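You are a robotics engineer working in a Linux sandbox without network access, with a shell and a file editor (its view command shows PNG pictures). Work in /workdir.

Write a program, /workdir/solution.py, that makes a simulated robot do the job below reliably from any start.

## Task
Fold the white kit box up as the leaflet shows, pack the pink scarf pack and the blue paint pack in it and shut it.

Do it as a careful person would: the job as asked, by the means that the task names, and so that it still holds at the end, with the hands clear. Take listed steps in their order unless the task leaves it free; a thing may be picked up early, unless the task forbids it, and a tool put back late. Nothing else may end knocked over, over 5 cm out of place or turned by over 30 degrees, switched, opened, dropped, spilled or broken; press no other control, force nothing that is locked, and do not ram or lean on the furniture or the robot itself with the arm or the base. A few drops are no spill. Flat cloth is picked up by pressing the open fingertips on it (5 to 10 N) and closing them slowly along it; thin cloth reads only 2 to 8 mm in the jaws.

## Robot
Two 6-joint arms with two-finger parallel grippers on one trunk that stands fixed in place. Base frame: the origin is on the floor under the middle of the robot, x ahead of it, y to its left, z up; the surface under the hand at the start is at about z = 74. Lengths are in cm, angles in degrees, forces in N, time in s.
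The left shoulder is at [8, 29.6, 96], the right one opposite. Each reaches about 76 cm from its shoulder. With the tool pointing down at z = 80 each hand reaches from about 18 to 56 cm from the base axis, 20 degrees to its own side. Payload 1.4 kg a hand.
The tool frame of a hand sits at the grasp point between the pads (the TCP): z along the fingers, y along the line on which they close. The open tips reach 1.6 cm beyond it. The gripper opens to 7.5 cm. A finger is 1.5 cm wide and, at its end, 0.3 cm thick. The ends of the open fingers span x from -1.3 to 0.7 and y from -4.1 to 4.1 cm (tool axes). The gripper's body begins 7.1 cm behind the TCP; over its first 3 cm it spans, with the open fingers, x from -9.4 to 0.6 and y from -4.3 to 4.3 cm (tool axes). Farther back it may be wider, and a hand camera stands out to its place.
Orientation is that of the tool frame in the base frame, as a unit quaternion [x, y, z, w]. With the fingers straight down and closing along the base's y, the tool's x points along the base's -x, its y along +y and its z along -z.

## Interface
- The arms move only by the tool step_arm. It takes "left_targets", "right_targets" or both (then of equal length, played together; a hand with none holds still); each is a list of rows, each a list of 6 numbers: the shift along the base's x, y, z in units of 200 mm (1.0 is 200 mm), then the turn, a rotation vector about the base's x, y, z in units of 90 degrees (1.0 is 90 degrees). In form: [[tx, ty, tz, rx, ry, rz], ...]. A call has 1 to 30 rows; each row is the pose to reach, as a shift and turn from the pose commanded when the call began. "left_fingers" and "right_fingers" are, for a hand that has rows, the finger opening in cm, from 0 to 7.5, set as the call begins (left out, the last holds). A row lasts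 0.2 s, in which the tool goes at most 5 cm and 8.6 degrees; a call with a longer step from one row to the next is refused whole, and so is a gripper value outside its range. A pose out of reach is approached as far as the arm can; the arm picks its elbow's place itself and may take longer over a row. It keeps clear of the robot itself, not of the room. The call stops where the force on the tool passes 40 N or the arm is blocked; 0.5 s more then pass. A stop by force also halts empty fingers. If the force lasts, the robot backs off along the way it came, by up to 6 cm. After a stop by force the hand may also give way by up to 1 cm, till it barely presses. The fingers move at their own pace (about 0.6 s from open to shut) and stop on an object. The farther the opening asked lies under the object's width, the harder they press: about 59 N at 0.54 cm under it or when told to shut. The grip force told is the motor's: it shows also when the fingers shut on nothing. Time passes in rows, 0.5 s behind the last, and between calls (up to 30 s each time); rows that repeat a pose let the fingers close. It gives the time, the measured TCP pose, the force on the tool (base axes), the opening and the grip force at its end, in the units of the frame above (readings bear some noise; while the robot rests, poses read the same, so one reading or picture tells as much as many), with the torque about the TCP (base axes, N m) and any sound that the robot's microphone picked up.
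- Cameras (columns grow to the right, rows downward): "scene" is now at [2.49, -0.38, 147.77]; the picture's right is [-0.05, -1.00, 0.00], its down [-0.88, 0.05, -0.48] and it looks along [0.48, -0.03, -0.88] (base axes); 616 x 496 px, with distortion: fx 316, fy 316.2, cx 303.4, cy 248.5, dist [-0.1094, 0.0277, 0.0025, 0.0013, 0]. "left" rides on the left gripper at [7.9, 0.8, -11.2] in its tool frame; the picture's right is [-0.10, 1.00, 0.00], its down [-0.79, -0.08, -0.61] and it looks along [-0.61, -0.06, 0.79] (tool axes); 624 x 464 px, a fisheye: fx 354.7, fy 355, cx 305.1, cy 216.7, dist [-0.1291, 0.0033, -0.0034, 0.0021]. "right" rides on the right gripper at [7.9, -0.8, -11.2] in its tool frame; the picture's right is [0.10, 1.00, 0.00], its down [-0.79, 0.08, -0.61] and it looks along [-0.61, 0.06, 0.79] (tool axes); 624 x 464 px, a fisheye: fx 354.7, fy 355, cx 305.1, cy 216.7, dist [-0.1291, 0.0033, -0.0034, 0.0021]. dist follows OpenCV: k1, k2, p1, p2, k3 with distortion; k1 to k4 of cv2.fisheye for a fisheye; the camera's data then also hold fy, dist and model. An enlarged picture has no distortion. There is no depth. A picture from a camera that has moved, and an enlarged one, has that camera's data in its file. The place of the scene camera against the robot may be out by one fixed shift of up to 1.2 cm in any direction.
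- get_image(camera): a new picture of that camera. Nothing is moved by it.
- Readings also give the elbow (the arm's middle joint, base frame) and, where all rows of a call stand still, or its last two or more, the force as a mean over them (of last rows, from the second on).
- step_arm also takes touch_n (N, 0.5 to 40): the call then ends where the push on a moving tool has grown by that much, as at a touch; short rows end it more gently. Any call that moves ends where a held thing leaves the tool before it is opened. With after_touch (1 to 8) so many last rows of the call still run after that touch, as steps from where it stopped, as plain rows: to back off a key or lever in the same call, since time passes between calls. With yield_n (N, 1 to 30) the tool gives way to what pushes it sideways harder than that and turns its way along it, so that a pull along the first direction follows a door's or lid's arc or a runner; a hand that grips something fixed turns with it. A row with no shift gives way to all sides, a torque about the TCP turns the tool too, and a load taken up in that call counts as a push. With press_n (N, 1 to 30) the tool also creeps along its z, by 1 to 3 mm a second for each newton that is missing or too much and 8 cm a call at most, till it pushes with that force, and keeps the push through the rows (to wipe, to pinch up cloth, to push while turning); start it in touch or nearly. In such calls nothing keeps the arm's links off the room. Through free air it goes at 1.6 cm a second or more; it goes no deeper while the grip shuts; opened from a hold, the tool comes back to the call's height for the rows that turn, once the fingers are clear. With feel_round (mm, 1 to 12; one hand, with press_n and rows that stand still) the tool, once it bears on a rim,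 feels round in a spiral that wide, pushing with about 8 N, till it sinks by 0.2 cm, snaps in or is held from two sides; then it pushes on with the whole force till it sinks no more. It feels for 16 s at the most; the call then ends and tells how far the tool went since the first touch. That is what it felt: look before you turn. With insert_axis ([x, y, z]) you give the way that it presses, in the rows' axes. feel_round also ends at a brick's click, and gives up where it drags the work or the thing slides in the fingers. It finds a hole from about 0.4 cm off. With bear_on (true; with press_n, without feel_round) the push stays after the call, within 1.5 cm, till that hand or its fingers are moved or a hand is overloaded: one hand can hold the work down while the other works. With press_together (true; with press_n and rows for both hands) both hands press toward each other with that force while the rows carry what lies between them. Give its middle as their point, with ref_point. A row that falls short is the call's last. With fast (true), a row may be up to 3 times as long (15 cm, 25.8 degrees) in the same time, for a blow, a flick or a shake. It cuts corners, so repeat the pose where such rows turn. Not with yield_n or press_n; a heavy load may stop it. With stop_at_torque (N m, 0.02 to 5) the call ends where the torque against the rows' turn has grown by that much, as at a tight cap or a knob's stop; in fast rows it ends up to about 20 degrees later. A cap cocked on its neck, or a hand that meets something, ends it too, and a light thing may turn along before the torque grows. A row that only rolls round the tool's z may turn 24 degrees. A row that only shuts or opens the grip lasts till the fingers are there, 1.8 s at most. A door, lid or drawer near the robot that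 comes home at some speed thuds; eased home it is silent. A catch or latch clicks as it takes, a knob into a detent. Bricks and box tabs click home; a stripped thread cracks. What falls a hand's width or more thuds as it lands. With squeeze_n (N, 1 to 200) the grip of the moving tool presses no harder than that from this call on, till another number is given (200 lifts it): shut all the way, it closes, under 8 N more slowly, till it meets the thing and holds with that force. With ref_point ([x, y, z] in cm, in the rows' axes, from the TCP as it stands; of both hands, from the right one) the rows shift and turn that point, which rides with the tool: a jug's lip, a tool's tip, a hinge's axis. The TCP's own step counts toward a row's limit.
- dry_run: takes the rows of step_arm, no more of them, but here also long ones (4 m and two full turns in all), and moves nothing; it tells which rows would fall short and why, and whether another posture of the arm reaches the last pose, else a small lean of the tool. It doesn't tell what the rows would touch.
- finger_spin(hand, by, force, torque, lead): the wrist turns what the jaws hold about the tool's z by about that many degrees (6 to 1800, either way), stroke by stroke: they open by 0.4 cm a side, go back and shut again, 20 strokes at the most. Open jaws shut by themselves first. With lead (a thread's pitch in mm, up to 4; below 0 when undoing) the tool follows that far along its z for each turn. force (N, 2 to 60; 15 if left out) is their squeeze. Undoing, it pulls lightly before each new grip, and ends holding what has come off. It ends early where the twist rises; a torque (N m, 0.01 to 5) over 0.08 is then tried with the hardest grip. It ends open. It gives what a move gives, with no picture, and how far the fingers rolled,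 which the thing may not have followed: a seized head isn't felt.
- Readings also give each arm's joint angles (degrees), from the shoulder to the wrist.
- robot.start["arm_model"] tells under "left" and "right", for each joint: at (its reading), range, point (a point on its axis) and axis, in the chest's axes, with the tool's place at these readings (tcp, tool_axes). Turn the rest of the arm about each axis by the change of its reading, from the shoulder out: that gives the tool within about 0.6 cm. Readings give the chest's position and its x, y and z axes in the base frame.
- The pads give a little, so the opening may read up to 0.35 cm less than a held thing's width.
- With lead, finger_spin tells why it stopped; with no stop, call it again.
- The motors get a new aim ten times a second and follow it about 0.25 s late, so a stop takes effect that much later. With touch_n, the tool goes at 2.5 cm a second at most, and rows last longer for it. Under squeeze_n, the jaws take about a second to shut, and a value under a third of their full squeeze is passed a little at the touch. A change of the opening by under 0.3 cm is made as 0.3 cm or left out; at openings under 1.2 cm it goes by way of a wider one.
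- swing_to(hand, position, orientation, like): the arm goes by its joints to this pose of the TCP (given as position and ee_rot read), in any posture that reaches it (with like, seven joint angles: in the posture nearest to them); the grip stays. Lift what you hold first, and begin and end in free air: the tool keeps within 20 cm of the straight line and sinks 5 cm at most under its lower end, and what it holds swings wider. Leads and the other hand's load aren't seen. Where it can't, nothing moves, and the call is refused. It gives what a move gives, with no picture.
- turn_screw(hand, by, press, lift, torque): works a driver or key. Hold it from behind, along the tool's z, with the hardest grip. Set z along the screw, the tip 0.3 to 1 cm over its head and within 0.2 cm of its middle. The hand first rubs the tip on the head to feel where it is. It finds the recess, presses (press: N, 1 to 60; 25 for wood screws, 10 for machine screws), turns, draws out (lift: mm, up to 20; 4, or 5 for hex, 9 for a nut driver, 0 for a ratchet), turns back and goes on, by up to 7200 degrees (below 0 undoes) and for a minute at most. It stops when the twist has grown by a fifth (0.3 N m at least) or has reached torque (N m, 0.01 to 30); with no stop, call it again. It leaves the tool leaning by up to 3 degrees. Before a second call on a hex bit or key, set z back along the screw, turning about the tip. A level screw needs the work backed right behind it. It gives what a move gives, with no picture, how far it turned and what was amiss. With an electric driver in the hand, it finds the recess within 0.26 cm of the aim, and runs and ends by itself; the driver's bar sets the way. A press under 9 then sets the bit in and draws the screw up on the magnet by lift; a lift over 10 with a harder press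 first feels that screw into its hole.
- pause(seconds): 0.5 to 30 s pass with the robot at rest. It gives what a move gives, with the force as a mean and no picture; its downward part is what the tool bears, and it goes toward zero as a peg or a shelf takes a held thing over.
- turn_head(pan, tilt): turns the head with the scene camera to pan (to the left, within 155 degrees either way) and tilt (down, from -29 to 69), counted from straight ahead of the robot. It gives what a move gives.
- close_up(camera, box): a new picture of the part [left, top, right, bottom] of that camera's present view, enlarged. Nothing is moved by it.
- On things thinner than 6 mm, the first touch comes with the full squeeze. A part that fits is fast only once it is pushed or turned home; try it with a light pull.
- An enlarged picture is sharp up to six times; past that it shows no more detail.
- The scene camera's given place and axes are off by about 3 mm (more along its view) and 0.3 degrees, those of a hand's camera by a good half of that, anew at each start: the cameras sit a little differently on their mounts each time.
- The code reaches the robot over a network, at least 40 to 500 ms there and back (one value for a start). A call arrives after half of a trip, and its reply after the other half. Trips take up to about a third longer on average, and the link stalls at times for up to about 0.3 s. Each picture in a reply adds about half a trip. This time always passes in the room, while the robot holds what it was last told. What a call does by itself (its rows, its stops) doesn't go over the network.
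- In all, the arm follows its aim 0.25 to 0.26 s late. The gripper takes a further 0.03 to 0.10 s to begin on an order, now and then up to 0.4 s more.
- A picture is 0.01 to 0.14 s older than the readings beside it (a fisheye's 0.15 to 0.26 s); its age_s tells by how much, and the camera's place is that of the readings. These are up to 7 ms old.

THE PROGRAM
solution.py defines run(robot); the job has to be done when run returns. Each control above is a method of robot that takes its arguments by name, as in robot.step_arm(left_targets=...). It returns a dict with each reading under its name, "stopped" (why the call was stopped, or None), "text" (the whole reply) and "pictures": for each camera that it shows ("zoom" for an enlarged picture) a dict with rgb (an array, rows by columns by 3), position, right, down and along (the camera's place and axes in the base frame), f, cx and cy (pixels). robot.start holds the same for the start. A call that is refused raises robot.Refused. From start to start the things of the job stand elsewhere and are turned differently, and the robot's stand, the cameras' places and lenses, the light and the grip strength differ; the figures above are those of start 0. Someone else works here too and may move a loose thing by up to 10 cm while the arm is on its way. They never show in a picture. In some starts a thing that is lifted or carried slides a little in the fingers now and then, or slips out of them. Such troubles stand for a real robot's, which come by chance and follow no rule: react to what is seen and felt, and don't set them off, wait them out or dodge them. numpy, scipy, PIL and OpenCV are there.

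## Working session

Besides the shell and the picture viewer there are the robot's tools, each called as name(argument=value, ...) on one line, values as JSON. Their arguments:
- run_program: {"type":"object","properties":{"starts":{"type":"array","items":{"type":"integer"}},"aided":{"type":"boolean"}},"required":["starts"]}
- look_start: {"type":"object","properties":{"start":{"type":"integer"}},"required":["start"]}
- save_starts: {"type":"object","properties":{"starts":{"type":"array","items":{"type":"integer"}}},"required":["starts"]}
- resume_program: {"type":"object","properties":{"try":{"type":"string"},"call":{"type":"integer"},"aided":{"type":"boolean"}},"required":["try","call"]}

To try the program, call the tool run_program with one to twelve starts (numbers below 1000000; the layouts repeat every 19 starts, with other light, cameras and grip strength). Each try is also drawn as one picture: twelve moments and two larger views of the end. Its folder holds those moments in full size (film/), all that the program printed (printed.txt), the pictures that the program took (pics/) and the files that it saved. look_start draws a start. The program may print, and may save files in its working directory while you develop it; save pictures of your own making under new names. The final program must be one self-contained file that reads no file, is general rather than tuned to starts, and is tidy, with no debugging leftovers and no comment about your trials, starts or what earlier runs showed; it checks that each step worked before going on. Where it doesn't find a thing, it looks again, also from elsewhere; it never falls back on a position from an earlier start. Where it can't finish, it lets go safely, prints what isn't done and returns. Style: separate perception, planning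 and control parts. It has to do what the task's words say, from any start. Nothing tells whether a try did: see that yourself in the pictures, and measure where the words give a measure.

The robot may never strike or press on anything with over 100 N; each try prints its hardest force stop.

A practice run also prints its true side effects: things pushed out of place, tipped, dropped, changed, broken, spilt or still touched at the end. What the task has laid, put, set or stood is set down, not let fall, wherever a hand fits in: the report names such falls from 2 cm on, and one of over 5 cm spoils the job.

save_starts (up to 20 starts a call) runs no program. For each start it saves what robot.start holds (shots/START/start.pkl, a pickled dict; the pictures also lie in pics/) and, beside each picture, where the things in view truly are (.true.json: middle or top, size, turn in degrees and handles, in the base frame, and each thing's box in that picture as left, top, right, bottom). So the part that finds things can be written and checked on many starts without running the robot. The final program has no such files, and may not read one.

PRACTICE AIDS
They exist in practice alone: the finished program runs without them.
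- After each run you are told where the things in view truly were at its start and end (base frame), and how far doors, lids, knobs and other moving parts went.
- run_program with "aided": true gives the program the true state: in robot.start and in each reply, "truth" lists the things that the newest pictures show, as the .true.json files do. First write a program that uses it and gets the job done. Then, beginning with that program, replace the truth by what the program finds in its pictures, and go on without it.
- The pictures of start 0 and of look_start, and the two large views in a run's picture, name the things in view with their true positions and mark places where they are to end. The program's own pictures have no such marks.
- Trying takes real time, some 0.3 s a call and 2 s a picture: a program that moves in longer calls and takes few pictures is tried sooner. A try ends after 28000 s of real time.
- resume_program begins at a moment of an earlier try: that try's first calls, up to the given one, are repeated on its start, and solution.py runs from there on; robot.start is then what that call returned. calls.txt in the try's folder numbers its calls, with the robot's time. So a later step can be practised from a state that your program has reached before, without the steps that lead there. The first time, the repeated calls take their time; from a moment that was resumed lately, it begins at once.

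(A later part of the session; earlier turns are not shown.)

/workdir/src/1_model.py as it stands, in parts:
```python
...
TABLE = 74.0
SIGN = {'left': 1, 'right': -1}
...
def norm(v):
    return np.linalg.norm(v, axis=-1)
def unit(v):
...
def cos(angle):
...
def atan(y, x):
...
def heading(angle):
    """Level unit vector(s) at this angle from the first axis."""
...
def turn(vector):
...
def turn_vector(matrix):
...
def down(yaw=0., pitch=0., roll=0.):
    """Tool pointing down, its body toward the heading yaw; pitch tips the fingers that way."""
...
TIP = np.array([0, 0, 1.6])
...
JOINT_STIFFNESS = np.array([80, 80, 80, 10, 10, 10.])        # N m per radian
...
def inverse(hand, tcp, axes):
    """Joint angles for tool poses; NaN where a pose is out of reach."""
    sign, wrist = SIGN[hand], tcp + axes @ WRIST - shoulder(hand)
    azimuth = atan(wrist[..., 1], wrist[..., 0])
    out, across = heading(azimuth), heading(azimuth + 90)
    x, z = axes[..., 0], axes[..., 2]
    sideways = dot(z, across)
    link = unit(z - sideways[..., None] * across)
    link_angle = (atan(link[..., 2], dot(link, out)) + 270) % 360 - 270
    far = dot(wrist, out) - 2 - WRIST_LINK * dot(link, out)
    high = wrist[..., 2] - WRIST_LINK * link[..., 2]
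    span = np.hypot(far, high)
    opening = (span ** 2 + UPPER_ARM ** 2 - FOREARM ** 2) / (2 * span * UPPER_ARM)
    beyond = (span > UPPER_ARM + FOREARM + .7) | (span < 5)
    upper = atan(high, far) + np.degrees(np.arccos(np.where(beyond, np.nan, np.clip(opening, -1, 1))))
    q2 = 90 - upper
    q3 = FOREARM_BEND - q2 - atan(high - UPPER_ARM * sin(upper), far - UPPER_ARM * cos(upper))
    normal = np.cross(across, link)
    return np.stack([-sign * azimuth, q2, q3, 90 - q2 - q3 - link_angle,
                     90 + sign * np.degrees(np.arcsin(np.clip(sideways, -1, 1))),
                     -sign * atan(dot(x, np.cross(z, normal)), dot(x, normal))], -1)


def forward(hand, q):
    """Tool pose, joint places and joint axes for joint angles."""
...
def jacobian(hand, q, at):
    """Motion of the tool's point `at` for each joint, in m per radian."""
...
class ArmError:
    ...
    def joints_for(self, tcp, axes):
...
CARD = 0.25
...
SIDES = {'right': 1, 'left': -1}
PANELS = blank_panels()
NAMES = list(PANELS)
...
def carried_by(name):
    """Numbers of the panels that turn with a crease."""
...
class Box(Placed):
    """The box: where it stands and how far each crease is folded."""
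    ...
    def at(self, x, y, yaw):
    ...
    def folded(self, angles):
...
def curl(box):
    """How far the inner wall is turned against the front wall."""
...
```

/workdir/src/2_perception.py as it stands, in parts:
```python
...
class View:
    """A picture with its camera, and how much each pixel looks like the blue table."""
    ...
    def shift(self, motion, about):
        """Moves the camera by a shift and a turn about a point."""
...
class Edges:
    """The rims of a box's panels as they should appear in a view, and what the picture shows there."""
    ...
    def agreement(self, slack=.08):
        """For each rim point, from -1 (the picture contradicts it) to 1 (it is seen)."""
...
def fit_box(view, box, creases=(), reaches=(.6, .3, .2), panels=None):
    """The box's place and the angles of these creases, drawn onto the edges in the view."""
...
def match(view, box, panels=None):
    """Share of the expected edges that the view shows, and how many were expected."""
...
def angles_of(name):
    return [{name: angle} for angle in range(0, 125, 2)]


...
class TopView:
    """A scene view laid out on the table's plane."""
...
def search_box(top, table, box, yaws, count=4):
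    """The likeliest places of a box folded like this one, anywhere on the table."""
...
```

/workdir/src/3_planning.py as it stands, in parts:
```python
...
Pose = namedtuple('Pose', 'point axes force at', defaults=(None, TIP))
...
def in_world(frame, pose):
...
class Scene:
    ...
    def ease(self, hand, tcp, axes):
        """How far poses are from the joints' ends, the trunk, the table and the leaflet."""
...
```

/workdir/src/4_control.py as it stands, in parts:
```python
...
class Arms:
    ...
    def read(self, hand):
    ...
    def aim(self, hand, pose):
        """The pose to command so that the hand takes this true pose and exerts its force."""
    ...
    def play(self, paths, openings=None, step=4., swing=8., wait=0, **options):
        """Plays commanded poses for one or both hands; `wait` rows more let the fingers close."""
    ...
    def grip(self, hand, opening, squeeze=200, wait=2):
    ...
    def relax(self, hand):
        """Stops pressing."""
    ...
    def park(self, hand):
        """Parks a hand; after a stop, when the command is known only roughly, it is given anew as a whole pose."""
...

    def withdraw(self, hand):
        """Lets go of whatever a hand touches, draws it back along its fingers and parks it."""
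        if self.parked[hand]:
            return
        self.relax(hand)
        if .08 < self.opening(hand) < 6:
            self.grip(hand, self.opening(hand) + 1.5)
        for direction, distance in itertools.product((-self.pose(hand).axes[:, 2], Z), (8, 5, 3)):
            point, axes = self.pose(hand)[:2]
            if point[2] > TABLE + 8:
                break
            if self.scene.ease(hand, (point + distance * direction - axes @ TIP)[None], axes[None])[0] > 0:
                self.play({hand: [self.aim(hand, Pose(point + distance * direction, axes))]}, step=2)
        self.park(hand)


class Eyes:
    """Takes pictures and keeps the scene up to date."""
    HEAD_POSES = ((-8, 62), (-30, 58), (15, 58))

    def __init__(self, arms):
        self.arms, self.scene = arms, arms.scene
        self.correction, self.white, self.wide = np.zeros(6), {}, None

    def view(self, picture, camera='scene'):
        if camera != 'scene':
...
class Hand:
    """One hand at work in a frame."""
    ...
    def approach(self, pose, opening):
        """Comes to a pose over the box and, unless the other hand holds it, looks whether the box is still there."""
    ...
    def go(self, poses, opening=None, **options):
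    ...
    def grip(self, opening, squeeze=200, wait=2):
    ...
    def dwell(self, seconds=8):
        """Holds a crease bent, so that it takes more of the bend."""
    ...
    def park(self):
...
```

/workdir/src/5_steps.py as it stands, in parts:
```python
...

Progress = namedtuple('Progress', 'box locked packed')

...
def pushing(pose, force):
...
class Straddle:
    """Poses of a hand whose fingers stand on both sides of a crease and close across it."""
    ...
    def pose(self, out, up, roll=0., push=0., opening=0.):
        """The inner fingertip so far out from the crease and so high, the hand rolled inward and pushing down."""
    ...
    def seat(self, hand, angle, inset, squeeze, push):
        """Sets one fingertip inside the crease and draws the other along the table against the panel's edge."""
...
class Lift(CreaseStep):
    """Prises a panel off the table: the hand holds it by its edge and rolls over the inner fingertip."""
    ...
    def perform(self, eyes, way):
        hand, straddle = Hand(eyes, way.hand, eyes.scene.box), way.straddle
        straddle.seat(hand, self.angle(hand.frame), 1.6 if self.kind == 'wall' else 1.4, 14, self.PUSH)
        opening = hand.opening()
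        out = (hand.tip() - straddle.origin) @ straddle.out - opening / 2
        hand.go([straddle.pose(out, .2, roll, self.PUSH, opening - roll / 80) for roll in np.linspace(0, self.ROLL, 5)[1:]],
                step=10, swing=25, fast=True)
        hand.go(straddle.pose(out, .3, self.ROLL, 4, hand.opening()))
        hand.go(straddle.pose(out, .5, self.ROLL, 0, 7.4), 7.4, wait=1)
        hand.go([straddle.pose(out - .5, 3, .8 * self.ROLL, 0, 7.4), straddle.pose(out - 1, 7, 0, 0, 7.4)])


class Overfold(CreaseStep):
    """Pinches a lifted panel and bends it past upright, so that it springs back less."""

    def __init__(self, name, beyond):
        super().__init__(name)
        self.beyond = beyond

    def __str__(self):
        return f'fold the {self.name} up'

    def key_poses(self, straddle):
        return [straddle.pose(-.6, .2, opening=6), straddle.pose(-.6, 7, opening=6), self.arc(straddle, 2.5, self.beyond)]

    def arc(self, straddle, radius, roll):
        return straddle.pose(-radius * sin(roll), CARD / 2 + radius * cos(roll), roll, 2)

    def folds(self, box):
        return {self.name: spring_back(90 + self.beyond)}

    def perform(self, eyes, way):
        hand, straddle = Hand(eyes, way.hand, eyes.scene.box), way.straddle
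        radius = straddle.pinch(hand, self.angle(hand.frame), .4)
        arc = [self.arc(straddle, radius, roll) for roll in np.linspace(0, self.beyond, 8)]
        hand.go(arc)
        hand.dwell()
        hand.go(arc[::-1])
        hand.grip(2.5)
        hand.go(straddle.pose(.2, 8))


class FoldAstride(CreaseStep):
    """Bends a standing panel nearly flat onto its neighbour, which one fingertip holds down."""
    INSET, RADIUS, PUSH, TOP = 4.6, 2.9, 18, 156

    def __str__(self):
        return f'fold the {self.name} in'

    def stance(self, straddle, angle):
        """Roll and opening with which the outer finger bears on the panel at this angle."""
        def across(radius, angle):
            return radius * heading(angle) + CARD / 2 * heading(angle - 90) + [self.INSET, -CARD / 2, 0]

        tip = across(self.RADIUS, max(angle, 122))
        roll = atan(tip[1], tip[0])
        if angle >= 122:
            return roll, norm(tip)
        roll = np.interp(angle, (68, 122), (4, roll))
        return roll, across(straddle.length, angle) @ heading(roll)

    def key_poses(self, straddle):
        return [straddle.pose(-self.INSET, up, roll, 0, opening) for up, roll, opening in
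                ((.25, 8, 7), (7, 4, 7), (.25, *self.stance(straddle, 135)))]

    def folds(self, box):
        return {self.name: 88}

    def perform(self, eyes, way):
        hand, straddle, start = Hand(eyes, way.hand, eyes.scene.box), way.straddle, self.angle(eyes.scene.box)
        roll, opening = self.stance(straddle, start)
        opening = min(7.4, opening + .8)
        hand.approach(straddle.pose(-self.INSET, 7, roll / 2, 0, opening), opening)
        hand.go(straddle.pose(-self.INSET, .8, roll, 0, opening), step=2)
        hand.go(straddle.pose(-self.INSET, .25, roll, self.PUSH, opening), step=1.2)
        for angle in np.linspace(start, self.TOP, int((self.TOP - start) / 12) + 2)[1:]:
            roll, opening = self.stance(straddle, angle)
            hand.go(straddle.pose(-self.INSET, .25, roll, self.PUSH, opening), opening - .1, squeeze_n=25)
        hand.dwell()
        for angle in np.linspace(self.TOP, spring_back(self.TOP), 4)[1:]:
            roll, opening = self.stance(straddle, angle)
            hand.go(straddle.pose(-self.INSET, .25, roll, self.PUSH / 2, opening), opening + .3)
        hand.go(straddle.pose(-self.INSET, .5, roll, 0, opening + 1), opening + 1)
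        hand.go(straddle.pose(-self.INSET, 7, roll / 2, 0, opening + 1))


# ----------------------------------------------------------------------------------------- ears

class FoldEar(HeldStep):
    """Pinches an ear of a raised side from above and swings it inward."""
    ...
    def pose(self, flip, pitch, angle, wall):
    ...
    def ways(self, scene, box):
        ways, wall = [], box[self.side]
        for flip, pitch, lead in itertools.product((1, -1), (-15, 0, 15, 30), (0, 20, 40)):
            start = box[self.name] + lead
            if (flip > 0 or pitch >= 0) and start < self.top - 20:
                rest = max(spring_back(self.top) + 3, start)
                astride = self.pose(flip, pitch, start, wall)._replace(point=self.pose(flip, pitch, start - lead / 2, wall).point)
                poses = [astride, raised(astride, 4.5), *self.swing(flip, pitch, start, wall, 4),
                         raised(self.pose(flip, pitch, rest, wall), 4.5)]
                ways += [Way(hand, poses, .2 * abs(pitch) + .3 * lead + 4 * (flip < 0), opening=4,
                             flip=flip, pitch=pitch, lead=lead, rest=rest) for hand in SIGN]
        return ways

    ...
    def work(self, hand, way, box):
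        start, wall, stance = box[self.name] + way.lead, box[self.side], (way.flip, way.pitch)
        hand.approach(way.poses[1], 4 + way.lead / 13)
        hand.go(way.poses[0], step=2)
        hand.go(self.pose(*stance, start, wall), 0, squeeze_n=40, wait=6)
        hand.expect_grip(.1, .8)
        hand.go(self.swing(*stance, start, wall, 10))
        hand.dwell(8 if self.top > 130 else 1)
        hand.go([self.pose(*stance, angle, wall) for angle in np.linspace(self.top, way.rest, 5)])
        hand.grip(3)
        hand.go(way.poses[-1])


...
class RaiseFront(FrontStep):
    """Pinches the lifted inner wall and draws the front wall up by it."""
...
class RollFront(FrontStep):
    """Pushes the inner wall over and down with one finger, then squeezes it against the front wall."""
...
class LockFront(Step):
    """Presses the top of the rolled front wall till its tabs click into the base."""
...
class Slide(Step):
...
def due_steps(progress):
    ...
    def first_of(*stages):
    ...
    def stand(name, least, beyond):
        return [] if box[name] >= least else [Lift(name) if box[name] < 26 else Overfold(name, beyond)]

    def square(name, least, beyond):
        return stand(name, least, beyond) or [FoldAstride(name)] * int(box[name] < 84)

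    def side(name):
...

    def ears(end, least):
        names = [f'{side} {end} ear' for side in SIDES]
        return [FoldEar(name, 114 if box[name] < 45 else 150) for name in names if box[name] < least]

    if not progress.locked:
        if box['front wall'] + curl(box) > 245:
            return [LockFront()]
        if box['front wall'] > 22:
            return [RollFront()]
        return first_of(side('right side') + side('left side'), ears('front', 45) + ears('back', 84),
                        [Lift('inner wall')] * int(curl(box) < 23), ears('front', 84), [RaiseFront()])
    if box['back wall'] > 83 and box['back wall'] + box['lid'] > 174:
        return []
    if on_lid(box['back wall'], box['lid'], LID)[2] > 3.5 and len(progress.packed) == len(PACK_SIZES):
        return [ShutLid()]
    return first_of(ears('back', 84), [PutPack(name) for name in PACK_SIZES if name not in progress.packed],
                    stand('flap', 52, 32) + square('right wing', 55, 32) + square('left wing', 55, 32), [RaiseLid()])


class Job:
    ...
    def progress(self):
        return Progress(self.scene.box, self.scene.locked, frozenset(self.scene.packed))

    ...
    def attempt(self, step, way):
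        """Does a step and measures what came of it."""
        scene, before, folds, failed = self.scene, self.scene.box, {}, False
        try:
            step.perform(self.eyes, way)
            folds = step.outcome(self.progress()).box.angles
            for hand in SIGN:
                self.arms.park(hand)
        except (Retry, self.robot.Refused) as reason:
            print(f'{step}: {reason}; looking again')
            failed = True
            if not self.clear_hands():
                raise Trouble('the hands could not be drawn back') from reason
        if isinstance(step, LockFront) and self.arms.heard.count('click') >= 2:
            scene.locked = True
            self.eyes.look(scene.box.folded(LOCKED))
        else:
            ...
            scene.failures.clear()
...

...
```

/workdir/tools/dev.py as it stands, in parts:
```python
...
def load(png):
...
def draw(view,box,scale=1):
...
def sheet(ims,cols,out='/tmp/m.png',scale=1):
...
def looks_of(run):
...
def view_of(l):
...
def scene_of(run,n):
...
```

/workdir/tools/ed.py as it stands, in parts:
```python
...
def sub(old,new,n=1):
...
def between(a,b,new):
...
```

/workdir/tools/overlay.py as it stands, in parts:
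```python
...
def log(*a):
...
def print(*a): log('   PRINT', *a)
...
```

```bash
cd /workdir; cat > /tmp/e.py <<'E'
exec(open('/workdir/tools/ed.py').read())
sub("    return [{name: angle} for angle in range(0, 125, 2)]","    return [{name: angle} for angle in range(-40 if name.endswith('ear') else 0, 125, 2)]")
between("class FoldAstride(CreaseStep):","# ----------------------------------------------------------------------------------------- ears",'''class FoldAstride(CreaseStep):
    """Bends a standing panel far over onto its neighbour, which one fingertip holds down."""
    INSET, PUSH = 4.6, 18

    def __init__(self, name):
        super().__init__(name)
        # A side's ears meet the front and back walls on the way, so it takes more force and goes less far.
        self.top, self.radius, self.firm = (149, 3.3, 1) if self.kind == 'side' else (156, 2.9, 0)

    def __str__(self):
        return f'crease the {self.name}'

    def stance(self, straddle, angle):
        """Roll and opening with which the outer finger bears on the panel at this angle."""
        def across(radius, angle):
            return radius * heading(angle) + CARD / 2 * heading(angle - 90) + [self.INSET, -CARD / 2, 0]

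        tip = across(self.radius, max(angle, 122))
        roll = atan(tip[1], tip[0])
        if angle >= 122:
            return roll, norm(tip)
        roll = np.interp(angle, (68, 122), (4, roll))
        return roll, across(straddle.length, angle) @ heading(roll)

    def key_poses(self, straddle):
        return [straddle.pose(-self.INSET, up, roll, 0, opening) for up, roll, opening in
                ((.25, 8, 7), (7, 4, 7), (.25, *self.stance(straddle, 135)))]

    def folds(self, box):
        return {self.name: 87}

    def perform(self, eyes, way):
        hand, straddle, start = Hand(eyes, way.hand, eyes.scene.box), way.straddle, self.angle(eyes.scene.box)
        roll, opening = self.stance(straddle, start)
        opening = min(7.4, opening + .8)
        hand.approach(straddle.pose(-self.INSET, 7, roll / 2, 0, opening), opening)
        hand.go(straddle.pose(-self.INSET, .8, roll, 0, opening), step=2)
        hand.go(straddle.pose(-self.INSET, .25, roll, self.PUSH, opening), step=1.2)
        for angle in np.linspace(start, self.top, int((self.top - start) / 12) + 2)[1:]:
            roll, opening = self.stance(straddle, angle)
            firm = self.firm * np.interp(angle, (130, self.top), (0, 1))
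            force = -(self.PUSH + 4 * firm) * Z - 6 * firm * straddle.out
            hand.go(pushing(straddle.pose(-self.INSET, .25, roll, 0, opening), force), opening - .1,
                    step=1.5, squeeze_n=25 + 15 * firm)
        hand.dwell()
        for angle in np.linspace(self.top, 88, 4)[1:]:
            roll, opening = self.stance(straddle, angle)
            hand.go(straddle.pose(-self.INSET, .25, roll, self.PUSH / 2, opening), opening + .3)
        hand.go(straddle.pose(-self.INSET, .5, roll, 0, opening + 1), opening + 1)
        hand.go(straddle.pose(-self.INSET, 7, roll / 2, 0, opening + 1))


''')
sub("        ways, wall = [], box[self.side]\n","        ways, wall = [], min(box[self.side] + 4, 90)\n")
sub("flip=flip, pitch=pitch, lead=lead, rest=rest) for hand in SIGN]","flip=flip, pitch=pitch, lead=lead, rest=rest, wall=wall) for hand in SIGN]")
sub("        start, wall, stance = box[self.name] + way.lead, box[self.side], (way.flip, way.pitch)","        start, wall, stance = box[self.name] + way.lead, way.wall, (way.flip, way.pitch)")
sub("Progress = namedtuple('Progress', 'box locked packed')","Progress = namedtuple('Progress', 'box locked packed tries')")
sub("frozenset(self.scene.packed))","frozenset(self.scene.packed), self.tries)")
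sub('''        return stand(name, least, beyond) or [FoldAstride(name)] * int(box[name] < 84)
''','''        return stand(name, least, beyond) or short_of_square(FoldAstride(name))
''')
sub('''    def square(name, least, beyond):''','''    def short_of_square(step):
        """The step, if its crease is short of square; the oftener it has been tried, the less is asked."""
        return [step] if box[step.name] < 85 - progress.tries[str(step)] else []

    def square(name, least, beyond):''')
between("    def ears(end, least):","    if box['back wall'] > 83",'''    def ears(end, fully=True):
        steps = []
        for name in (f'{side} {end} ear' for side in SIDES):
            steps += [FoldEar(name, 114)] if box[name] < 45 else short_of_square(FoldEar(name, 150)) * fully
        return steps

    if not progress.locked:
        if box['front wall'] + curl(box) > 245:
            return [LockFront()]
        if box['front wall'] > 22:
            return [RollFront()]
        return first_of(side('right side') + side('left side'), ears('front', fully=False) + ears('back'),
                        [Lift('inner wall')] * int(curl(box) < 23), ears('front'), [RaiseFront()])
''')
sub("    return first_of(ears('back', 84), [PutPack","    return first_of(ears('back'), [PutPack")
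sub("        return f'fold the {self.name} in'\n","        return f'fold the {self.name} in' if self.top < 130 else f'crease the {self.name}'\n")
E
python3 /tmp/e.py; python3 tools/build.py dev tail=200 resume=066_start16:109
```

```text
(no output)
```

resume_program(try="066_start16", call=109, aided=true)

```text
start 16: the program ran to its end; ended at 305 s after 72 calls; force stops 0; side effects: none; picture: runs/068_start16/film.png
truly, at the start (base frame, cm): white kit box middle [40.0, -0.3, 74.1], turned 141.0 degrees; pink scarf pack middle [65.1, -1.8, 75.0], turned 87.0 degrees; white kit box inside top [39.9, -0.4, 74.3], turned 141.0 degrees; blue paint pack middle [65.9, 16.3, 74.9], turned -165.0 degrees; white kit box back wall middle [33.3, -8.7, 74.1], turned to -0.0 degrees (shut 90.0, open 0.0); white kit box right front ear middle [38.0, 15.1, 74.1], turned to -0.0 degrees (shut 90.0, open 0.0); white kit box lid middle [26.9, -16.6, 74.1], turned to 0.0 degrees (shut 90.0, open 0.0); white kit box right back ear middle [24.6, -1.6, 74.1], turned to 0.0 degrees (shut 90.0, open 0.0); white kit box right side middle [31.2, 6.7, 74.1], turned to 0.0 degrees (shut 90.0, open 0.0); white kit box left back ear middle [42.0, -15.7, 74.1], turned to 0.0 degrees (shut 90.0, open 0.0); white kit box right lid wing middle [18.7, -10.5, 74.1], turned to 0.0 degrees (shut 90.0, open 0.0); white kit box left lid wing middle [34.6, -23.3, 74.1], turned to 0.0 degrees (shut 90.0, open 0.0); white kit box front wall middle [46.7, 8.0, 74.1], turned to -0.0 degrees (shut 90.0, open 0.0); white kit box wall top middle [48.5, 10.3, 74.1], turned to -0.0 degrees (shut 90.0, open 0.0); white kit box inner wall middle [50.3, 12.5, 74.1], turned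 to -0.0 degrees (shut 90.0, open 0.0); white kit box lid flap middle [20.8, -24.2, 74.1], turned to 0.0 degrees (shut 90.0, open 0.0)
truly, at the end (base frame, cm): white kit box middle [22.0, 9.9, 74.1], turned 174.0 degrees; pink scarf pack middle [65.1, -1.8, 75.0], turned 87.0 degrees; white kit box inside top [22.0, 9.8, 74.3], turned 174.0 degrees; blue paint pack middle [65.9, 16.3, 74.9], turned -165.0 degrees; white kit box inner wall middle [23.9, 26.3, 74.0], turned to -0.2 degrees (shut 90.0, open 0.0); kit box leaflet middle [49.0, -30.0, 87.3], turned -132.0 degrees; white kit box wall top middle [23.6, 23.5, 74.0], turned to -0.3 degrees (shut 90.0, open 0.0); white kit box left front ear middle [32.6, 19.6, 76.6], turned to -0.9 degrees (shut 90.0, open 0.0); white kit box front wall middle [23.2, 20.6, 74.1], turned to -1.2 degrees (shut 90.0, open 0.0); white kit box right front ear middle [13.9, 21.6, 76.6], turned to -8.4 degrees (shut 90.0, open 0.0); white kit box lid flap middle [18.6, -20.5, 74.2], turned to -0.0 degrees (shut 90.0, open 0.0); white kit box left lid wing middle [29.8, -12.3, 74.2], turned to 0.2 degrees (shut 90.0, open 0.0); white kit box left side middle [31.4, 8.9, 76.6], turned to 72.5 degrees (shut 90.0, open 0.0); white kit box lid middle [19.7, -10.9, 74.2], turned to 0.0 degrees (shut 90.0, open 0.0); white kit box right side middle [13.2, 10.9, 76.7], turned to 83.2 degrees (shut 90.0, open 0.0); white kit box right lid wing middle [9.6, -10.0, 74.2], turned to 1.4 degrees (shut 90.0, open 0.0)
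truly, parts that move: white kit box back wall turns from 90 (shut) to 0 (open) degrees: -0 at the start, -0.8 to 0.4 on the way, -0 at the end; white kit box right front ear turns from 90 (shut) to 0 (open) degrees: -0 at the start, -24.3 to -0 on the way, -8.4 at the end; white kit box lid turns from 90 (shut) to 0 (open) degrees: 0 at the start, -1.3 to 0.1 on the way, 0 at the end; white kit box right back ear turns from 90 (shut) to 0 (open) degrees: 0 at the start, -24.2 to 0 on the way, -8.3 at the end; white kit box right side turns from 90 (shut) to 0 (open) degrees: 0 at the start, 0 to 144.9 on the way, 83.2 at the end; white kit box left back ear turns from 90 (shut) to 0 (open) degrees: 0 at the start, -4.2 to 0.1 on the way, -0.8 at the end; white kit box right lid wing turns from 90 (shut) to 0 (open) degrees: 0 at the start, 0 to 1.4 on the way, 1.4 at the end; white kit box left lid wing turns from 90 (shut) to 0 (open) degrees: 0 at the start, 0 to 0.2 on the way, 0.2 at the end
   PRINT Stopped: the box was lost from sight. Not done: lift the left side, fold the left side up, crease the left side, fold the right front ear in, fold the left front ear in, fold the right back e
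```

```bash
cd /workdir; cat > tools/lg.py <<'E'
#!/usr/bin/env python3
"""lg.py RUN [from] [to]: compact step log;  lg.py RUN t N: trace of the step that starts at call N"""
import sys,re,glob
run=glob.glob(f'/workdir/runs/{sys.argv[1]}*')
for r in sorted(run):
    L=open(r+'/log.txt').read().splitlines()
    if len(sys.argv)>2 and sys.argv[2]=='t':
        i=next(k for k,l in enumerate(L) if re.match(rf'\[{sys.argv[3]}\] \d+s >',l))
        for l in L[i:]:
            print(re.sub(r' +',' ',l)[:150])
            if re.match(r'\[\d+\] \d+s +=',l): break
        continue
    a,b=(int(sys.argv[2]) if len(sys.argv)>2 else 0),(int(sys.argv[3]) if len(sys.argv)>3 else 99999);n=0;out='';print('==',r[14:]);last=None;reach=0
    for l in L:
        m=re.match(r'\[(\d+)\] \d+s (>|   =:|prepared:) (.*)',l)
        if l.startswith('      '): continue
        if m: n=int(m[1])
        if not a<=n<=b: continue
        if m and m[2]=='>':
            t=m[3]
            for x,y in (('fold the ',''),(' the ',' '),('flip=','f'),('pitch=','p'),('lead=','l'),('right ','R '),('left ','L '),("'flip': ",'f'),("'pitch': ",'p'),("'v': ",'v')): t=t.replace(x,y)
            out+=f'\n{n} '+re.sub(r' at=\(.*?\)','',t).strip();reach=0
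        elif m:
            p=re.match(r'at \((.*?)\)(?: err \((.*?)\))?(.*)',m[3]);P=[float(v) for v in p[1].split()];E=[float(v) for v in (p[2] or '0 0 0').split()]
            moved=last is None or max(abs(P[0]-last[0]),abs(P[1]-last[1]),.3*abs(P[2]-last[2]))>.9
            if moved: last=P
            out+=' =>'+(' @(%.0f %.0f %.0f)'%tuple(P) if moved else '')+(f' ERR({p[2]})' if max(abs(E[0]),abs(E[1]),.4*abs(E[2]))>.8 else '')
            for k,e,t in re.findall(r'(\w+)=(-?\d+)(?:/(-?\d+))?',p[3]):
                if t and abs(int(e))<5 and abs(int(t))<5: continue
                out+=f' {k}={e}' if not t else f' {k}={t}' if abs(int(e)-int(t))<3 else f' {k}={e}/{t}'
        elif 'out of reach' in l and '!!' in l:
            reach+=1
            if reach==1: out+=' !reach['+l.split('(')[-1][-35:]+']'
        elif 'STOP' in l: out+=' !STOP'+l.split(']')[0].strip()+']'+l.split('):')[-1][:32]
        elif 'heard' in l: out+=' '+l.split('!!')[1][:40]
        elif 'PRINT' in l: out+=' !!'+l.split('PRINT')[1].split(':',1)[-1].replace('; looking again','')[:70]
        elif 'cal ' in l or 'leaflet (' in l or 'pack (' in l: pass
        else: out+='\n'+l[:160]
    print(out.strip())
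E
python3 tools/lg.py 068
```

```text
== 068_start16
=> @(41 -1 50) RS=80
110 crease R side R e18 c3 f1 p5 => RS=86 RFE=-8 RBE=-8
128 slide box L e30 c0 to=(38.0 4.0 62.3) grip=(0.0 8.8 2.9) w=3.5 => @(38 4 62)
138 lift L side R e23 c6 f-1 p5 => LS=18
149 lift L side R e23 c6 f-1 p5 => LS=24/34
160 lift L side L e17 c0 f-1 p0 !STOP[166] the arm was blocked (hand on so !! stopped in row 4 (left hand): the arm was blocked (hand on something  !! the box was lost from sight. Not done: lift the left side, fold the l
```

```bash
cd /workdir; python3 tools/lg.py 068 t 149;python3 tools/lg.py 068 t 160; python3 - <<'E'
exec(open('/workdir/tools/dev.py').read())
L=looks_of('068_start16');print([l['n'] for l in L])
l=[l for l in L if l['n']==160][0];v=view_of(l)
ims=[draw(v,Box(*l['after'])),np.array(Image.open(sorted(glob.glob('runs/068_start16/pics/*_scene.png'))[-3]).convert('RGB'))]
sheet(ims,2)
for a in range(16,44,2): print(a,round(Edges(v,Box(*l['after']).folded({'left side':a}),carried_by('left side')).agreement(.12).sum(),1),end='; ')
E
```

```text
[149] 40s > lift the left side right e23 c6 flip=-1 pitch=5 at=(-3.0 -8.7) 
 [150] r (-2.9 -14.2 7.2)(-2.9 -6.8 7.2) F (-7 4 0) box (0.2 0.2 0.1) 0 
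 [152] r (-2.9 -14.2 1.1)(-2.8 -6.8 1.2) F (-7 3 2) box (0.2 0.2 0.1) 0 
 [153] r (-3.4 -13.8 -0.5)(-3.4 -6.4 -0.2) F (-4 3 17) box (0.2 0.2 0.1) 0 
 [154] r (-3.3 -13.4 -0.5)(-3.3 -6.8 -0.2) F (1 -2 15) box (0.2 -0.1 0.1) 0 
 [155] r (-3.3 -10.6 3.5)(-3.3 -7.1 -0.1) F (-2 -2 16) box (0.1 0.6 0.1) 0 LS=68
 [156] r (-3.2 -10.3 3.7)(-3.2 -7.5 0.8) F (-4 -1 6) box (0.1 1.4 0.1) 0 LS=65
 [157] r (-3.1 -11.8 6.1)(-3.2 -6.9 0.5) F (1 -1 -1) box (0.2 1.4 0.1) 0 LS=34
 [158] r (-3.0 -13.0 7.1)(-3.0 -5.7 7.2) F (-7 4 -0) box (0.2 1.4 0.1) 0 
 [159] r (-44.6 -13.0 22.3)(-38.1 -9.4 22.4) F (1 -3 2) box (0.2 1.4 0.1) 0 
[160] 50s =: at (36.9 4.3 62.0) err (0.1 -0.2 -0.0) LS=24/34
[160] 50s > lift the left side left e17 c0 flip=-1 pitch=0 at=(0.0 -8.7) 
 [161] l (-0.1 -13.9 7.2)(-0.0 -7.0 7.2) F (1 7 -0) box (0.2 0.2 0.1) 0 
 [163] l (0.0 -14.1 1.2)(0.0 -7.1 1.2) F (-1 -4 1) box (0.2 0.2 0.1) 0 
 [164] l (0.2 -13.1 -0.6)(0.2 -6.2 -0.2) F (0 4 17) box (0.2 0.2 0.1) 0 
 [165] l (0.4 -9.3 -0.5)(0.4 -6.9 -0.3) F (0 6 18) box (0.2 0.2 0.1) 0 LS=76
 [166] STOP stopped in row 4 (left hand): the arm was blocked (hand on something o
 [166] l (0.0 -7.9 1.5)w0.26 F (-0 1 2) box (0.0 -0.2 0.5) 0 LBE=-4 LFE=-4 LS=137
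 PRINT lift the left side: stopped in row 4 (left hand): the arm was blocked (hand on something outside); the commanded pose is now the measured one; 
 [167] l (0.1 -7.5 1.0)w0.26 F (0 1 1) box (0.1 0.3 0.2) 0 
 [168] l (0.1 -8.3 1.8)(0.1 -7.2 0.5) F (0 -1 1) box (0.1 0.5 0.1) 0 LBE=-1 LFE=-1 LS=123
 [169] l (0.2 -1.2 5.5)(0.3 0.0 4.2) F (2 -4 -5) box (-0.9 8.0 1.5) 7 LS=100
 [170] l (0.5 3.6 7.1)(0.5 5.0 6.0) F (1 -5 -3) box (-1.8 12.2 2.2) 15 LS=92
 [171] l (0.6 7.0 7.5)(0.7 8.5 6.4) F (1 -3 -4) box (-2.4 15.2 2.5) 21 LS=88
 [172] l (0.7 8.3 13.8)(0.8 9.8 12.9) F (2 4 -2) box (-2.0 15.8 0.1) 22 LS=72 RS=83
 [173] l (25.1 24.3 20.8)(26.6 25.1 21.0) F (-1 1 -2) box (-2.0 15.8 0.1) 22 
 PRINT Stopped: the box was lost from sight. Not done: lift the left side, fold the left side up, crease the left side, fold the right front ear in, f
[128, 138, 149, 160, 181]
16 83.1; 18 83.6; 20 83.8; 22 84.0; 24 84.1; 26 84.3; 28 84.0; 30 84.0; 32 83.9; 34 83.7; 36 83.4; 38 83.2; 40 83.0; 42 82.4; 
```

View /tmp/m.png

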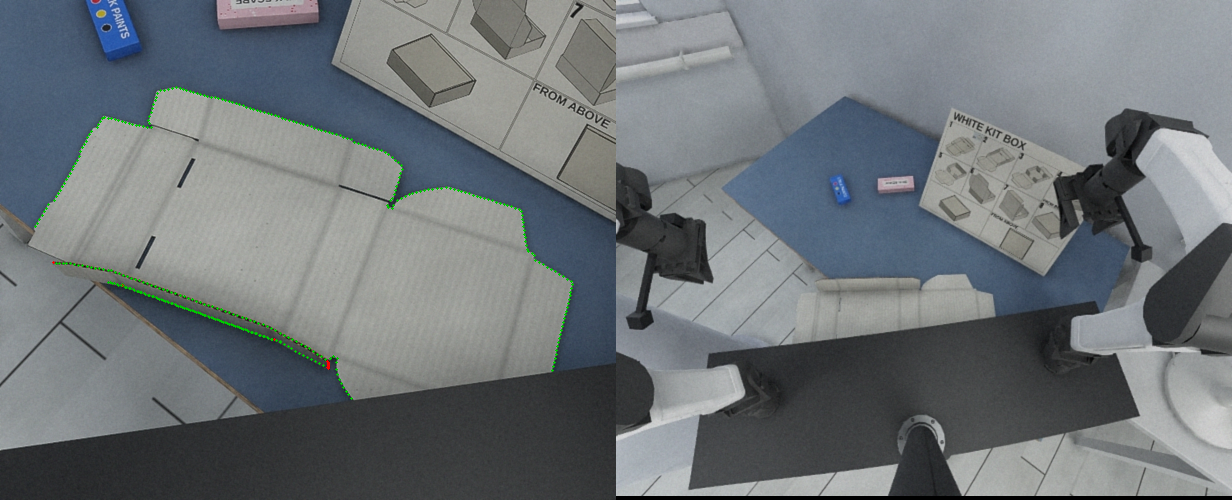

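```bash
cd /workdir; cat > /tmp/e.py <<'E'
exec(open('/workdir/tools/ed.py').read())
between("        straddle.seat(hand, self.angle(hand.frame), 1.6 if self.kind == 'wall' else 1.4, 14, self.PUSH)","class Overfold",'''        inset = 1.6 if self.kind == 'wall' else 1.4
        straddle.seat(hand, self.angle(hand.frame), inset, 14, self.PUSH)
        opening = hand.opening()
        out = (hand.tip() - straddle.origin) @ straddle.out - opening / 2
        risen = opening < inset + straddle.length * cos(48)        # the squeeze alone has lifted it
        top = 0 if risen else self.ROLL
        hand.go([straddle.pose(out, .2, roll, self.PUSH, opening - roll / 80) for roll in np.linspace(0, top, 5)[1:]],
                step=10, swing=25, fast=True)
        hand.go(straddle.pose(out, .3, top, 4, hand.opening()))
        hand.go(straddle.pose(out, .5, top, 0, 7.4), 7.4, wait=1)
        hand.go([straddle.pose(out - .5, 3, .8 * top, 0, 7.4), straddle.pose(out - 1, 7, 0, 0, 7.4)])


''')
sub("        return [] if box[name] >= least else [Lift(name) if box[name] < 26 else Overfold(name, beyond)]\n",'''        overfold = Overfold(name, beyond)
        lifted = box[name] >= min(18 + 6 * progress.tries[str(overfold)], 30)
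        return [] if box[name] >= least else [overfold if lifted else Lift(name)]
''')
between("    def withdraw(self, hand):","class Eyes:",'''    def withdraw(self, hand):
        """Stands a hand upright if it pinches something, lets go, draws it back and parks it."""
        def go(point, axes):
            if self.scene.ease(hand, (point - axes @ TIP)[None], axes[None])[0] <= 0:
                return False
            self.play({hand: [self.aim(hand, Pose(point, axes))]}, step=1.5, swing=6)
            return True

        if self.parked[hand]:
            return
        self.relax(hand)
        point, axes = self.pose(hand)[:2]
        if .08 < self.opening(hand) < 2:
            upright = unit(np.cross(axes[:, 2], -Z)) * np.degrees(np.arccos(-axes[2, 2]))
            any(go(point, turn(share * upright) @ axes) for share in (1, .7, .4))
        if .08 < self.opening(hand) < 6:
            self.grip(hand, self.opening(hand) + 2.5)
        point, axes = self.pose(hand)[:2]
        if point[2] < TABLE + 8 and go(point - 3 * axes[:, 2], axes):
            point = point - 3 * axes[:, 2]
        any(go(point + rise * Z, axes) for rise in (8, 5, 3) if point[2] + rise < TABLE + 14)
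        self.park(hand)


''')
E
python3 /tmp/e.py; python3 tools/build.py dev tail=10 resume=068_start16:160
```

```text
(no output)
```

resume_program(try="068_start16", call=160, aided=true)

```text
start 16: the program ran to its end; ended at 363 s after 55 calls; force stops 0; side effects: none; picture: runs/069_start16/film.png
truly, at the start (base frame, cm): white kit box middle [40.0, -0.3, 74.1], turned 141.0 degrees; pink scarf pack middle [65.1, -1.8, 75.0], turned 87.0 degrees; white kit box inside top [39.9, -0.4, 74.3], turned 141.0 degrees; blue paint pack middle [65.9, 16.3, 74.9], turned -165.0 degrees; white kit box back wall middle [33.3, -8.7, 74.1], turned to -0.0 degrees (shut 90.0, open 0.0); white kit box right front ear middle [38.0, 15.1, 74.1], turned to -0.0 degrees (shut 90.0, open 0.0); white kit box lid middle [26.9, -16.6, 74.1], turned to 0.0 degrees (shut 90.0, open 0.0); white kit box right back ear middle [24.6, -1.6, 74.1], turned to 0.0 degrees (shut 90.0, open 0.0); white kit box right side middle [31.2, 6.7, 74.1], turned to 0.0 degrees (shut 90.0, open 0.0); white kit box left back ear middle [42.0, -15.7, 74.1], turned to 0.0 degrees (shut 90.0, open 0.0); white kit box right lid wing middle [18.7, -10.5, 74.1], turned to 0.0 degrees (shut 90.0, open 0.0); white kit box left lid wing middle [34.6, -23.3, 74.1], turned to 0.0 degrees (shut 90.0, open 0.0); white kit box front wall middle [46.7, 8.0, 74.1], turned to -0.0 degrees (shut 90.0, open 0.0); white kit box wall top middle [48.5, 10.3, 74.1], turned to -0.0 degrees (shut 90.0, open 0.0); white kit box inner wall middle [50.3, 12.5, 74.1], turned to -0.0 degrees (shut 90.0, open 0.0); white kit box lid flap middle [20.8, -24.2, 74.1], turned to 0.0 degrees (shut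 90.0, open 0.0)
truly, at the end (base frame, cm): white kit box middle [29.6, 7.0, 74.2], turned 159.0 degrees; pink scarf pack middle [65.1, -1.8, 75.0], turned 87.0 degrees; white kit box inside top [29.5, 6.8, 74.3], turned 159.0 degrees; blue paint pack middle [65.9, 16.3, 74.9], turned -165.0 degrees; kit box leaflet middle [49.0, -30.0, 87.3], turned -132.0 degrees; white kit box right front ear middle [24.8, 20.3, 76.7], turned to -8.4 degrees (shut 90.0, open 0.0); white kit box inner wall middle [35.6, 22.3, 74.2], turned to 0.0 degrees (shut 90.0, open 0.0); white kit box lid flap middle [18.4, -21.6, 74.2], turned to 0.0 degrees (shut 90.0, open 0.0); white kit box wall top middle [34.5, 19.6, 74.2], turned to -0.0 degrees (shut 90.0, open 0.0); white kit box left lid wing middle [31.3, -16.5, 74.2], turned to 0.1 degrees (shut 90.0, open 0.0); white kit box front wall middle [33.5, 16.9, 74.2], turned to 0.0 degrees (shut 90.0, open 0.0); white kit box lid middle [22.0, -12.5, 74.1], turned to 0.0 degrees (shut 90.0, open 0.0); white kit box left front ear middle [42.0, 13.7, 76.7], turned to -3.3 degrees (shut 90.0, open 0.0); white kit box right side middle [21.3, 10.2, 76.7], turned to 84.8 degrees (shut 90.0, open 0.0); white kit box left back ear middle [34.2, -6.3, 76.7], turned to -3.3 degrees (shut 90.0, open 0.0); white kit box right lid wing middle [12.4, -9.2, 74.2], turned to 0.7 degrees (shut 90.0, open 0.0)
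truly, parts that move: white kit box back wall turns from 90 (shut) to 0 (open) degrees: -0 at the start, -0.2 to 0.4 on the way, -0 at the end; white kit box right front ear turns from 90 (shut) to 0 (open) degrees: -0 at the start, -24.3 to -0 on the way, -8.4 at the end; white kit box lid turns from 90 (shut) to 0 (open) degrees: 0 at the start, -0.1 to 0.1 on the way, 0 at the end; white kit box right back ear turns from 90 (shut) to 0 (open) degrees: 0 at the start, -24.2 to 0 on the way, -8.3 at the end; white kit box right side turns from 90 (shut) to 0 (open) degrees: 0 at the start, 0 to 144.9 on the way, 84.8 at the end; white kit box left back ear turns from 90 (shut) to 0 (open) degrees: 0 at the start, -12 to 0.2 on the way, -3.3 at the end; white kit box right lid wing turns from 90 (shut) to 0 (open) degrees: 0 at the start, 0 to 0.8 on the way, 0.7 at the end; white kit box left lid wing turns from 90 (shut) to 0 (open) degrees: 0 at the start, 0 to 0.2 on the way, 0.1 at the end
r in, crea
```

```bash
cd /workdir; python3 tools/lg.py 069
```

```text
== 069_start16
=> @(37 4 62) RS=85 RFE=-8 RBE=-8 LS=24/34
161 L side up L e16 c0 f-1 p0 => LS=80
174 crease L side L e30 c0 f1 p0 !STOP[183] the arm was blocked (hand on so !! stopped in row 3 (left hand): the arm was blocked (hand on something  !STOP[184] the held thing left the tool; t => @(35 5 64)
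191 crease L side L e30 c0 f1 p0 !STOP[201] the arm was blocked (hand on so !! stopped in row 3 (left hand): the arm was blocked (hand on something  !! the box was lost from sight. Not done: fold the right front ear in, f
```

```bash
cd /workdir; python3 tools/lg.py 069 t 174;python3 tools/lg.py 069 t 191 | tail -12;  python3 tools/lg.py 068 t 110 | sed -n 8,13p; grep -h "blocked" runs/069_start16/calls.txt | head -3
```

```text
[174] 52s > crease the left side left e30 c0 flip=1 pitch=0 at=(0.0 -8.7) 
 [177] l (0.0 -4.1 0.9)(-0.0 -11.1 2.6) F (-1 -6 1) box (0.2 0.2 0.2) 0 
 [178] l (-0.2 -3.2 -0.1)(-0.2 -10.2 1.4) F (-0 -1 18) box (0.2 0.2 0.1) 0 
 [179] l (-0.2 -3.2 -0.1)(-0.2 -8.7 1.9) F (-1 -1 18) box (0.2 0.2 0.1) 0 LS=99
 [180] l (-0.1 -3.1 -0.1)(-0.1 -8.0 2.4) F (-2 -1 18) box (0.2 0.2 0.1) 0 LS=109
 [181] l (-0.1 -3.1 -0.2)(-0.1 -6.9 2.5) F (0 2 21) box (0.1 0.1 0.1) 0 LS=122
 [182] l (-0.1 -3.1 -0.2)(-0.1 -5.8 2.1) F (1 2 20) box (0.1 0.1 0.1) 0 LBE=-2 LFE=-2 LS=136
 [183] STOP stopped in row 3 (left hand): the arm was blocked (hand on something o
 [183] l (-0.2 -5.0 1.4)(-0.1 -7.0 3.6) F (-0 -0 1) box (-0.0 0.8 0.1) 1 LBE=0 LFE=0 LS=116
 PRINT crease the left side: stopped in row 3 (left hand): the arm was blocked (hand on something outside); the commanded pose is now the measured one
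 [184] STOP stopped in row 1 (left hand): the held thing left the tool; the comman
 [184] l (-0.2 -4.8 1.2)(-0.2 -6.8 3.4) F (0 -0 1) box (-0.0 0.8 0.1) 1 LS=119
 [185] l (-0.2 -4.5 0.8)(-0.1 -8.2 4.9) F (-0 -1 1) box (-0.2 1.5 0.1) 1 LS=86
 [186] l (-0.2 -2.4 2.8)(-0.1 -6.1 6.9) F (0 -3 -2) box (-0.2 1.7 0.1) 2 LS=81
 [187] l (-0.1 -2.3 10.6)(-0.1 -6.0 14.7) F (1 1 -3) box (-0.2 1.7 0.1) 2 
 [189] l (23.4 21.5 22.4)(28.2 24.1 22.4) F (3 -3 2) box (-0.2 1.7 0.1) 2 
[191] 67s =: at (34.7 4.8 63.7) err (0.1 -0.2 -0.3)
 [198] l (0.1 -3.1 -0.1)(0.1 -6.7 2.6) F (0 5 22) box (0.1 0.1 0.1) 0 LS=124
 [199] l (0.1 -3.2 -0.1)(0.1 -5.9 2.3) F (-0 3 21) box (0.1 0.1 0.1) 0 LS=135
 [200] l (-0.0 -3.2 -0.3)(-0.0 -5.4 1.7) F (0 -2 22) box (0.1 0.1 0.1) 0 LBE=-12 LFE=-12 LS=141
 [201] STOP stopped in row 3 (left hand): the arm was blocked (hand on something o
 [201] l (-0.0 -5.3 1.7)(0.0 -6.8 3.4) F (2 3 8) box (0.0 0.8 0.1) 1 LBE=-3 LFE=-3 LS=119
 PRINT crease the left side: stopped in row 3 (left hand): the arm was blocked (hand on something outside); the commanded pose is now the measured one
 [202] l (-0.0 -4.5 1.0)(-0.0 -6.2 2.6) F (1 0 2) box (0.0 0.8 0.1) 1 LS=131
 [203] l (-0.0 -3.9 0.3)(-0.0 -7.3 3.7) F (0 -1 2) box (0.1 1.0 0.1) 1 LS=111
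 [204] l (0.0 -0.2 0.8)(-0.0 -3.9 3.9) F (2 1 1) box (-0.3 4.6 0.1) 4 LS=107
 [205] l (0.3 0.5 8.3)(0.2 -3.3 11.3) F (0 -0 -2) box (-0.3 5.6 0.2) 5 LS=84
 [207] l (24.6 21.3 20.4)(29.0 23.3 19.9) F (-1 -1 -2) box (-0.3 5.6 0.2) 5 
 PRINT Stopped: the box was lost from sight. Not done: fold the right front ear in, fold the left front ear in, fold the right back ear in, crease the
 [118] r (-0.4 4.1 -0.2)(-0.4 6.9 2.3) F (-1 1 18) box (0.1 0.3 0.1) -0 RS=126
 [119] r (-0.4 4.1 -0.3)(-0.4 6.2 1.6) F (-1 5 19) box (0.1 0.3 0.1) -0 RBE=-4 RFE=-4 RS=136
 [120] r (-0.4 4.1 -0.3)(-0.4 5.8 1.3) F (1 7 20) box (0.1 0.3 0.1) -0 RBE=-7 RFE=-7 RS=141
 [122] r (-0.3 4.3 -0.0)(-0.3 7.1 2.7) F (4 -0 6) box (0.2 0.2 0.1) -0 RS=123
 [123] r (-0.3 4.4 0.0)(-0.3 8.9 3.1) F (5 -2 8) box (0.2 0.2 0.1) -0 RS=100
 [124] r (-0.3 4.4 0.0)(-0.3 10.5 2.2) F (4 -1 9) box (0.2 0.2 0.1) -0 RS=86
```

```bash
cd /workdir; cat > /tmp/a.py <<'E'
exec(open('/workdir/tools/dev.py').read())
def off(s,hand,pose):
    p=in_world(s.box,pose);q=s.errors[hand].joints_for(p.point-p.axes@p.at,p.axes);d=np.degrees(jacobian(hand,q,p.at)@p.force/JOINT_STIFFNESS)
    return d,forward(hand,q+d).tcp-forward(hand,q).tcp,norm(turn_vector(forward(hand,q+d).axes@forward(hand,q).axes.T))
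for run,n,name,hand,flip,pitch,P,lat in (('069_start16',174,'left side','left',1,0,22,6),('069_start16',174,'left side','left',1,0,19.5,2),('068_start16',110,'right side','right',1,5,22,6),('068_start16',110,'right side','right',1,5,26,10)):
    s=scene_of(run,n);st=FoldAstride(name);S=Straddle(PANELS[name].hinge,PANELS[name].away,4.98,flip,pitch,0);r,o=st.stance(S,149)
    print(run,P,off(s,hand,pushing(S.pose(-4.6,.25,r,0,o),-P*Z-lat*S.out)))
s=scene_of('068_start16',160);S=Straddle(PANELS['left side'].hinge,-90,4.98,-1,0,0);print('lift',off(s,'left',S.pose(-1.7,.2,48,18,2)))
ims=[]
for run,tb in (('068_start16',(22,9.9,84)),('069_start16',(29.6,7,69))):
    l=pickle.load(open(f'runs/{run}/looks.pkl','rb'))[-1];box=Box(*l['before']);s=scene_of(run,max(pickle.load(open(f'runs/{run}/states.pkl','rb'))))
    steady=[k for k in range(len(NAMES)) if k not in carried_by('left side')]
    f=sorted(glob.glob(f'runs/{run}/pics/*_scene.png'))[-3];v=View(load(f),l['arms'],l['white']);v.shift(l['correction'],v.position);top=TopView(v)
    print(box.x,box.y,box.yaw,box['left side'])
    for b in search_box(top,s.table,box,np.arange(box.yaw-60,box.yaw+61,4))+[box.at(*tb)]:
        g=fit_box(v,b,(),(2,1.5,1,.6),steady);print(np.array([b.x,b.y,b.yaw]),np.array([g.x,g.y,g.yaw]),match(v,g,steady),match(v,g))
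    ims.append(draw(v,box.at(*tb),2)[400:750,300:900])
sheet(ims,2)
E
python3 /tmp/a.py
```

```text
069_start16 22 (array([ 0.35,  7.26,  5.58, 23.49, -8.8 ,  4.94]), array([-12.25,  10.82,  -9.85]), np.float64(36.690452871304025))
069_start16 19.5 (array([ 0.12,  5.97,  4.02, 17.36, -7.6 ,  3.76]), array([-9.06,  7.65, -8.65]), np.float64(27.84261995720257))
068_start16 22 (array([ -1.94,   6.34,   2.24, -11.88,  17.66,  -4.8 ]), array([ 3.74, -5.11, -9.39]), np.float64(18.48644124849012))
068_start16 26 (array([ -3.23,   7.35,   2.46, -15.19,  23.18,  -6.22]), array([  5.71,  -7.04, -11.04]), np.float64(24.406597461319592))
lift (array([ 0.  ,  5.77,  3.53, 19.25,  1.74, -3.32]), array([-9.74,  7.44, -9.8 ]), np.float64(29.181827013848228))
36.85217157264955 4.276878822362625 61.9877203047527 23.66264453070414
[ 53.   -24.5   49.99] [ 52.86 -24.51  46.39] (np.float64(0.019140356697717867), 390) (np.float64(0.019140356697717867), 390)
[ 55.5  -21.5   45.99] [ 55.84 -21.23  46.45] (np.float64(0.021307175920565722), 432) (np.float64(0.021307175920565722), 432)
[ 59.   -26.    33.99] [ 56.01 -21.64  44.74] (np.float64(0.06686808678643066), 413) (np.float64(0.06686808678643066), 413)
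[ 57.5  -23.5   37.99] [ 55.83 -21.24  46.45] (np.float64(0.02437660467100799), 430) (np.float64(0.02437660467100799), 430)
[22.   9.9 84. ] [22.35  9.77 83.59] (np.float64(0.9390254922314022), 74) (np.float64(-0.05249590030462881), 161)
34.747369080511945 4.810689198987787 63.651331420991156 83.03801279694684
[ 53.5  -24.    47.65] [ 52.83 -24.55  46.52] (np.float64(0.019089446300503316), 390) (np.float64(0.019089446300503316), 390)
[ 55.5  -22.    43.65] [ 55.8  -21.27  46.58] (np.float64(0.022965441217266066), 428) (np.float64(0.022965441217266066), 428)
[ 59.5  -27.    31.65] [ 60.49 -28.27  28.14] (np.float64(-0.015619156687147471), 129) (np.float64(-0.015619156687147471), 129)
[ 51.5  -24.    59.65] [ 53.23 -24.64  55.53] (np.float64(0.0736533178585095), 262) (np.float64(0.0736533178585095), 262)
[29.6  7.  69. ] [29.87  6.76 68.64] (np.float64(0.9509789231326742), 96) (np.float64(0.9570406240326955), 182)
```

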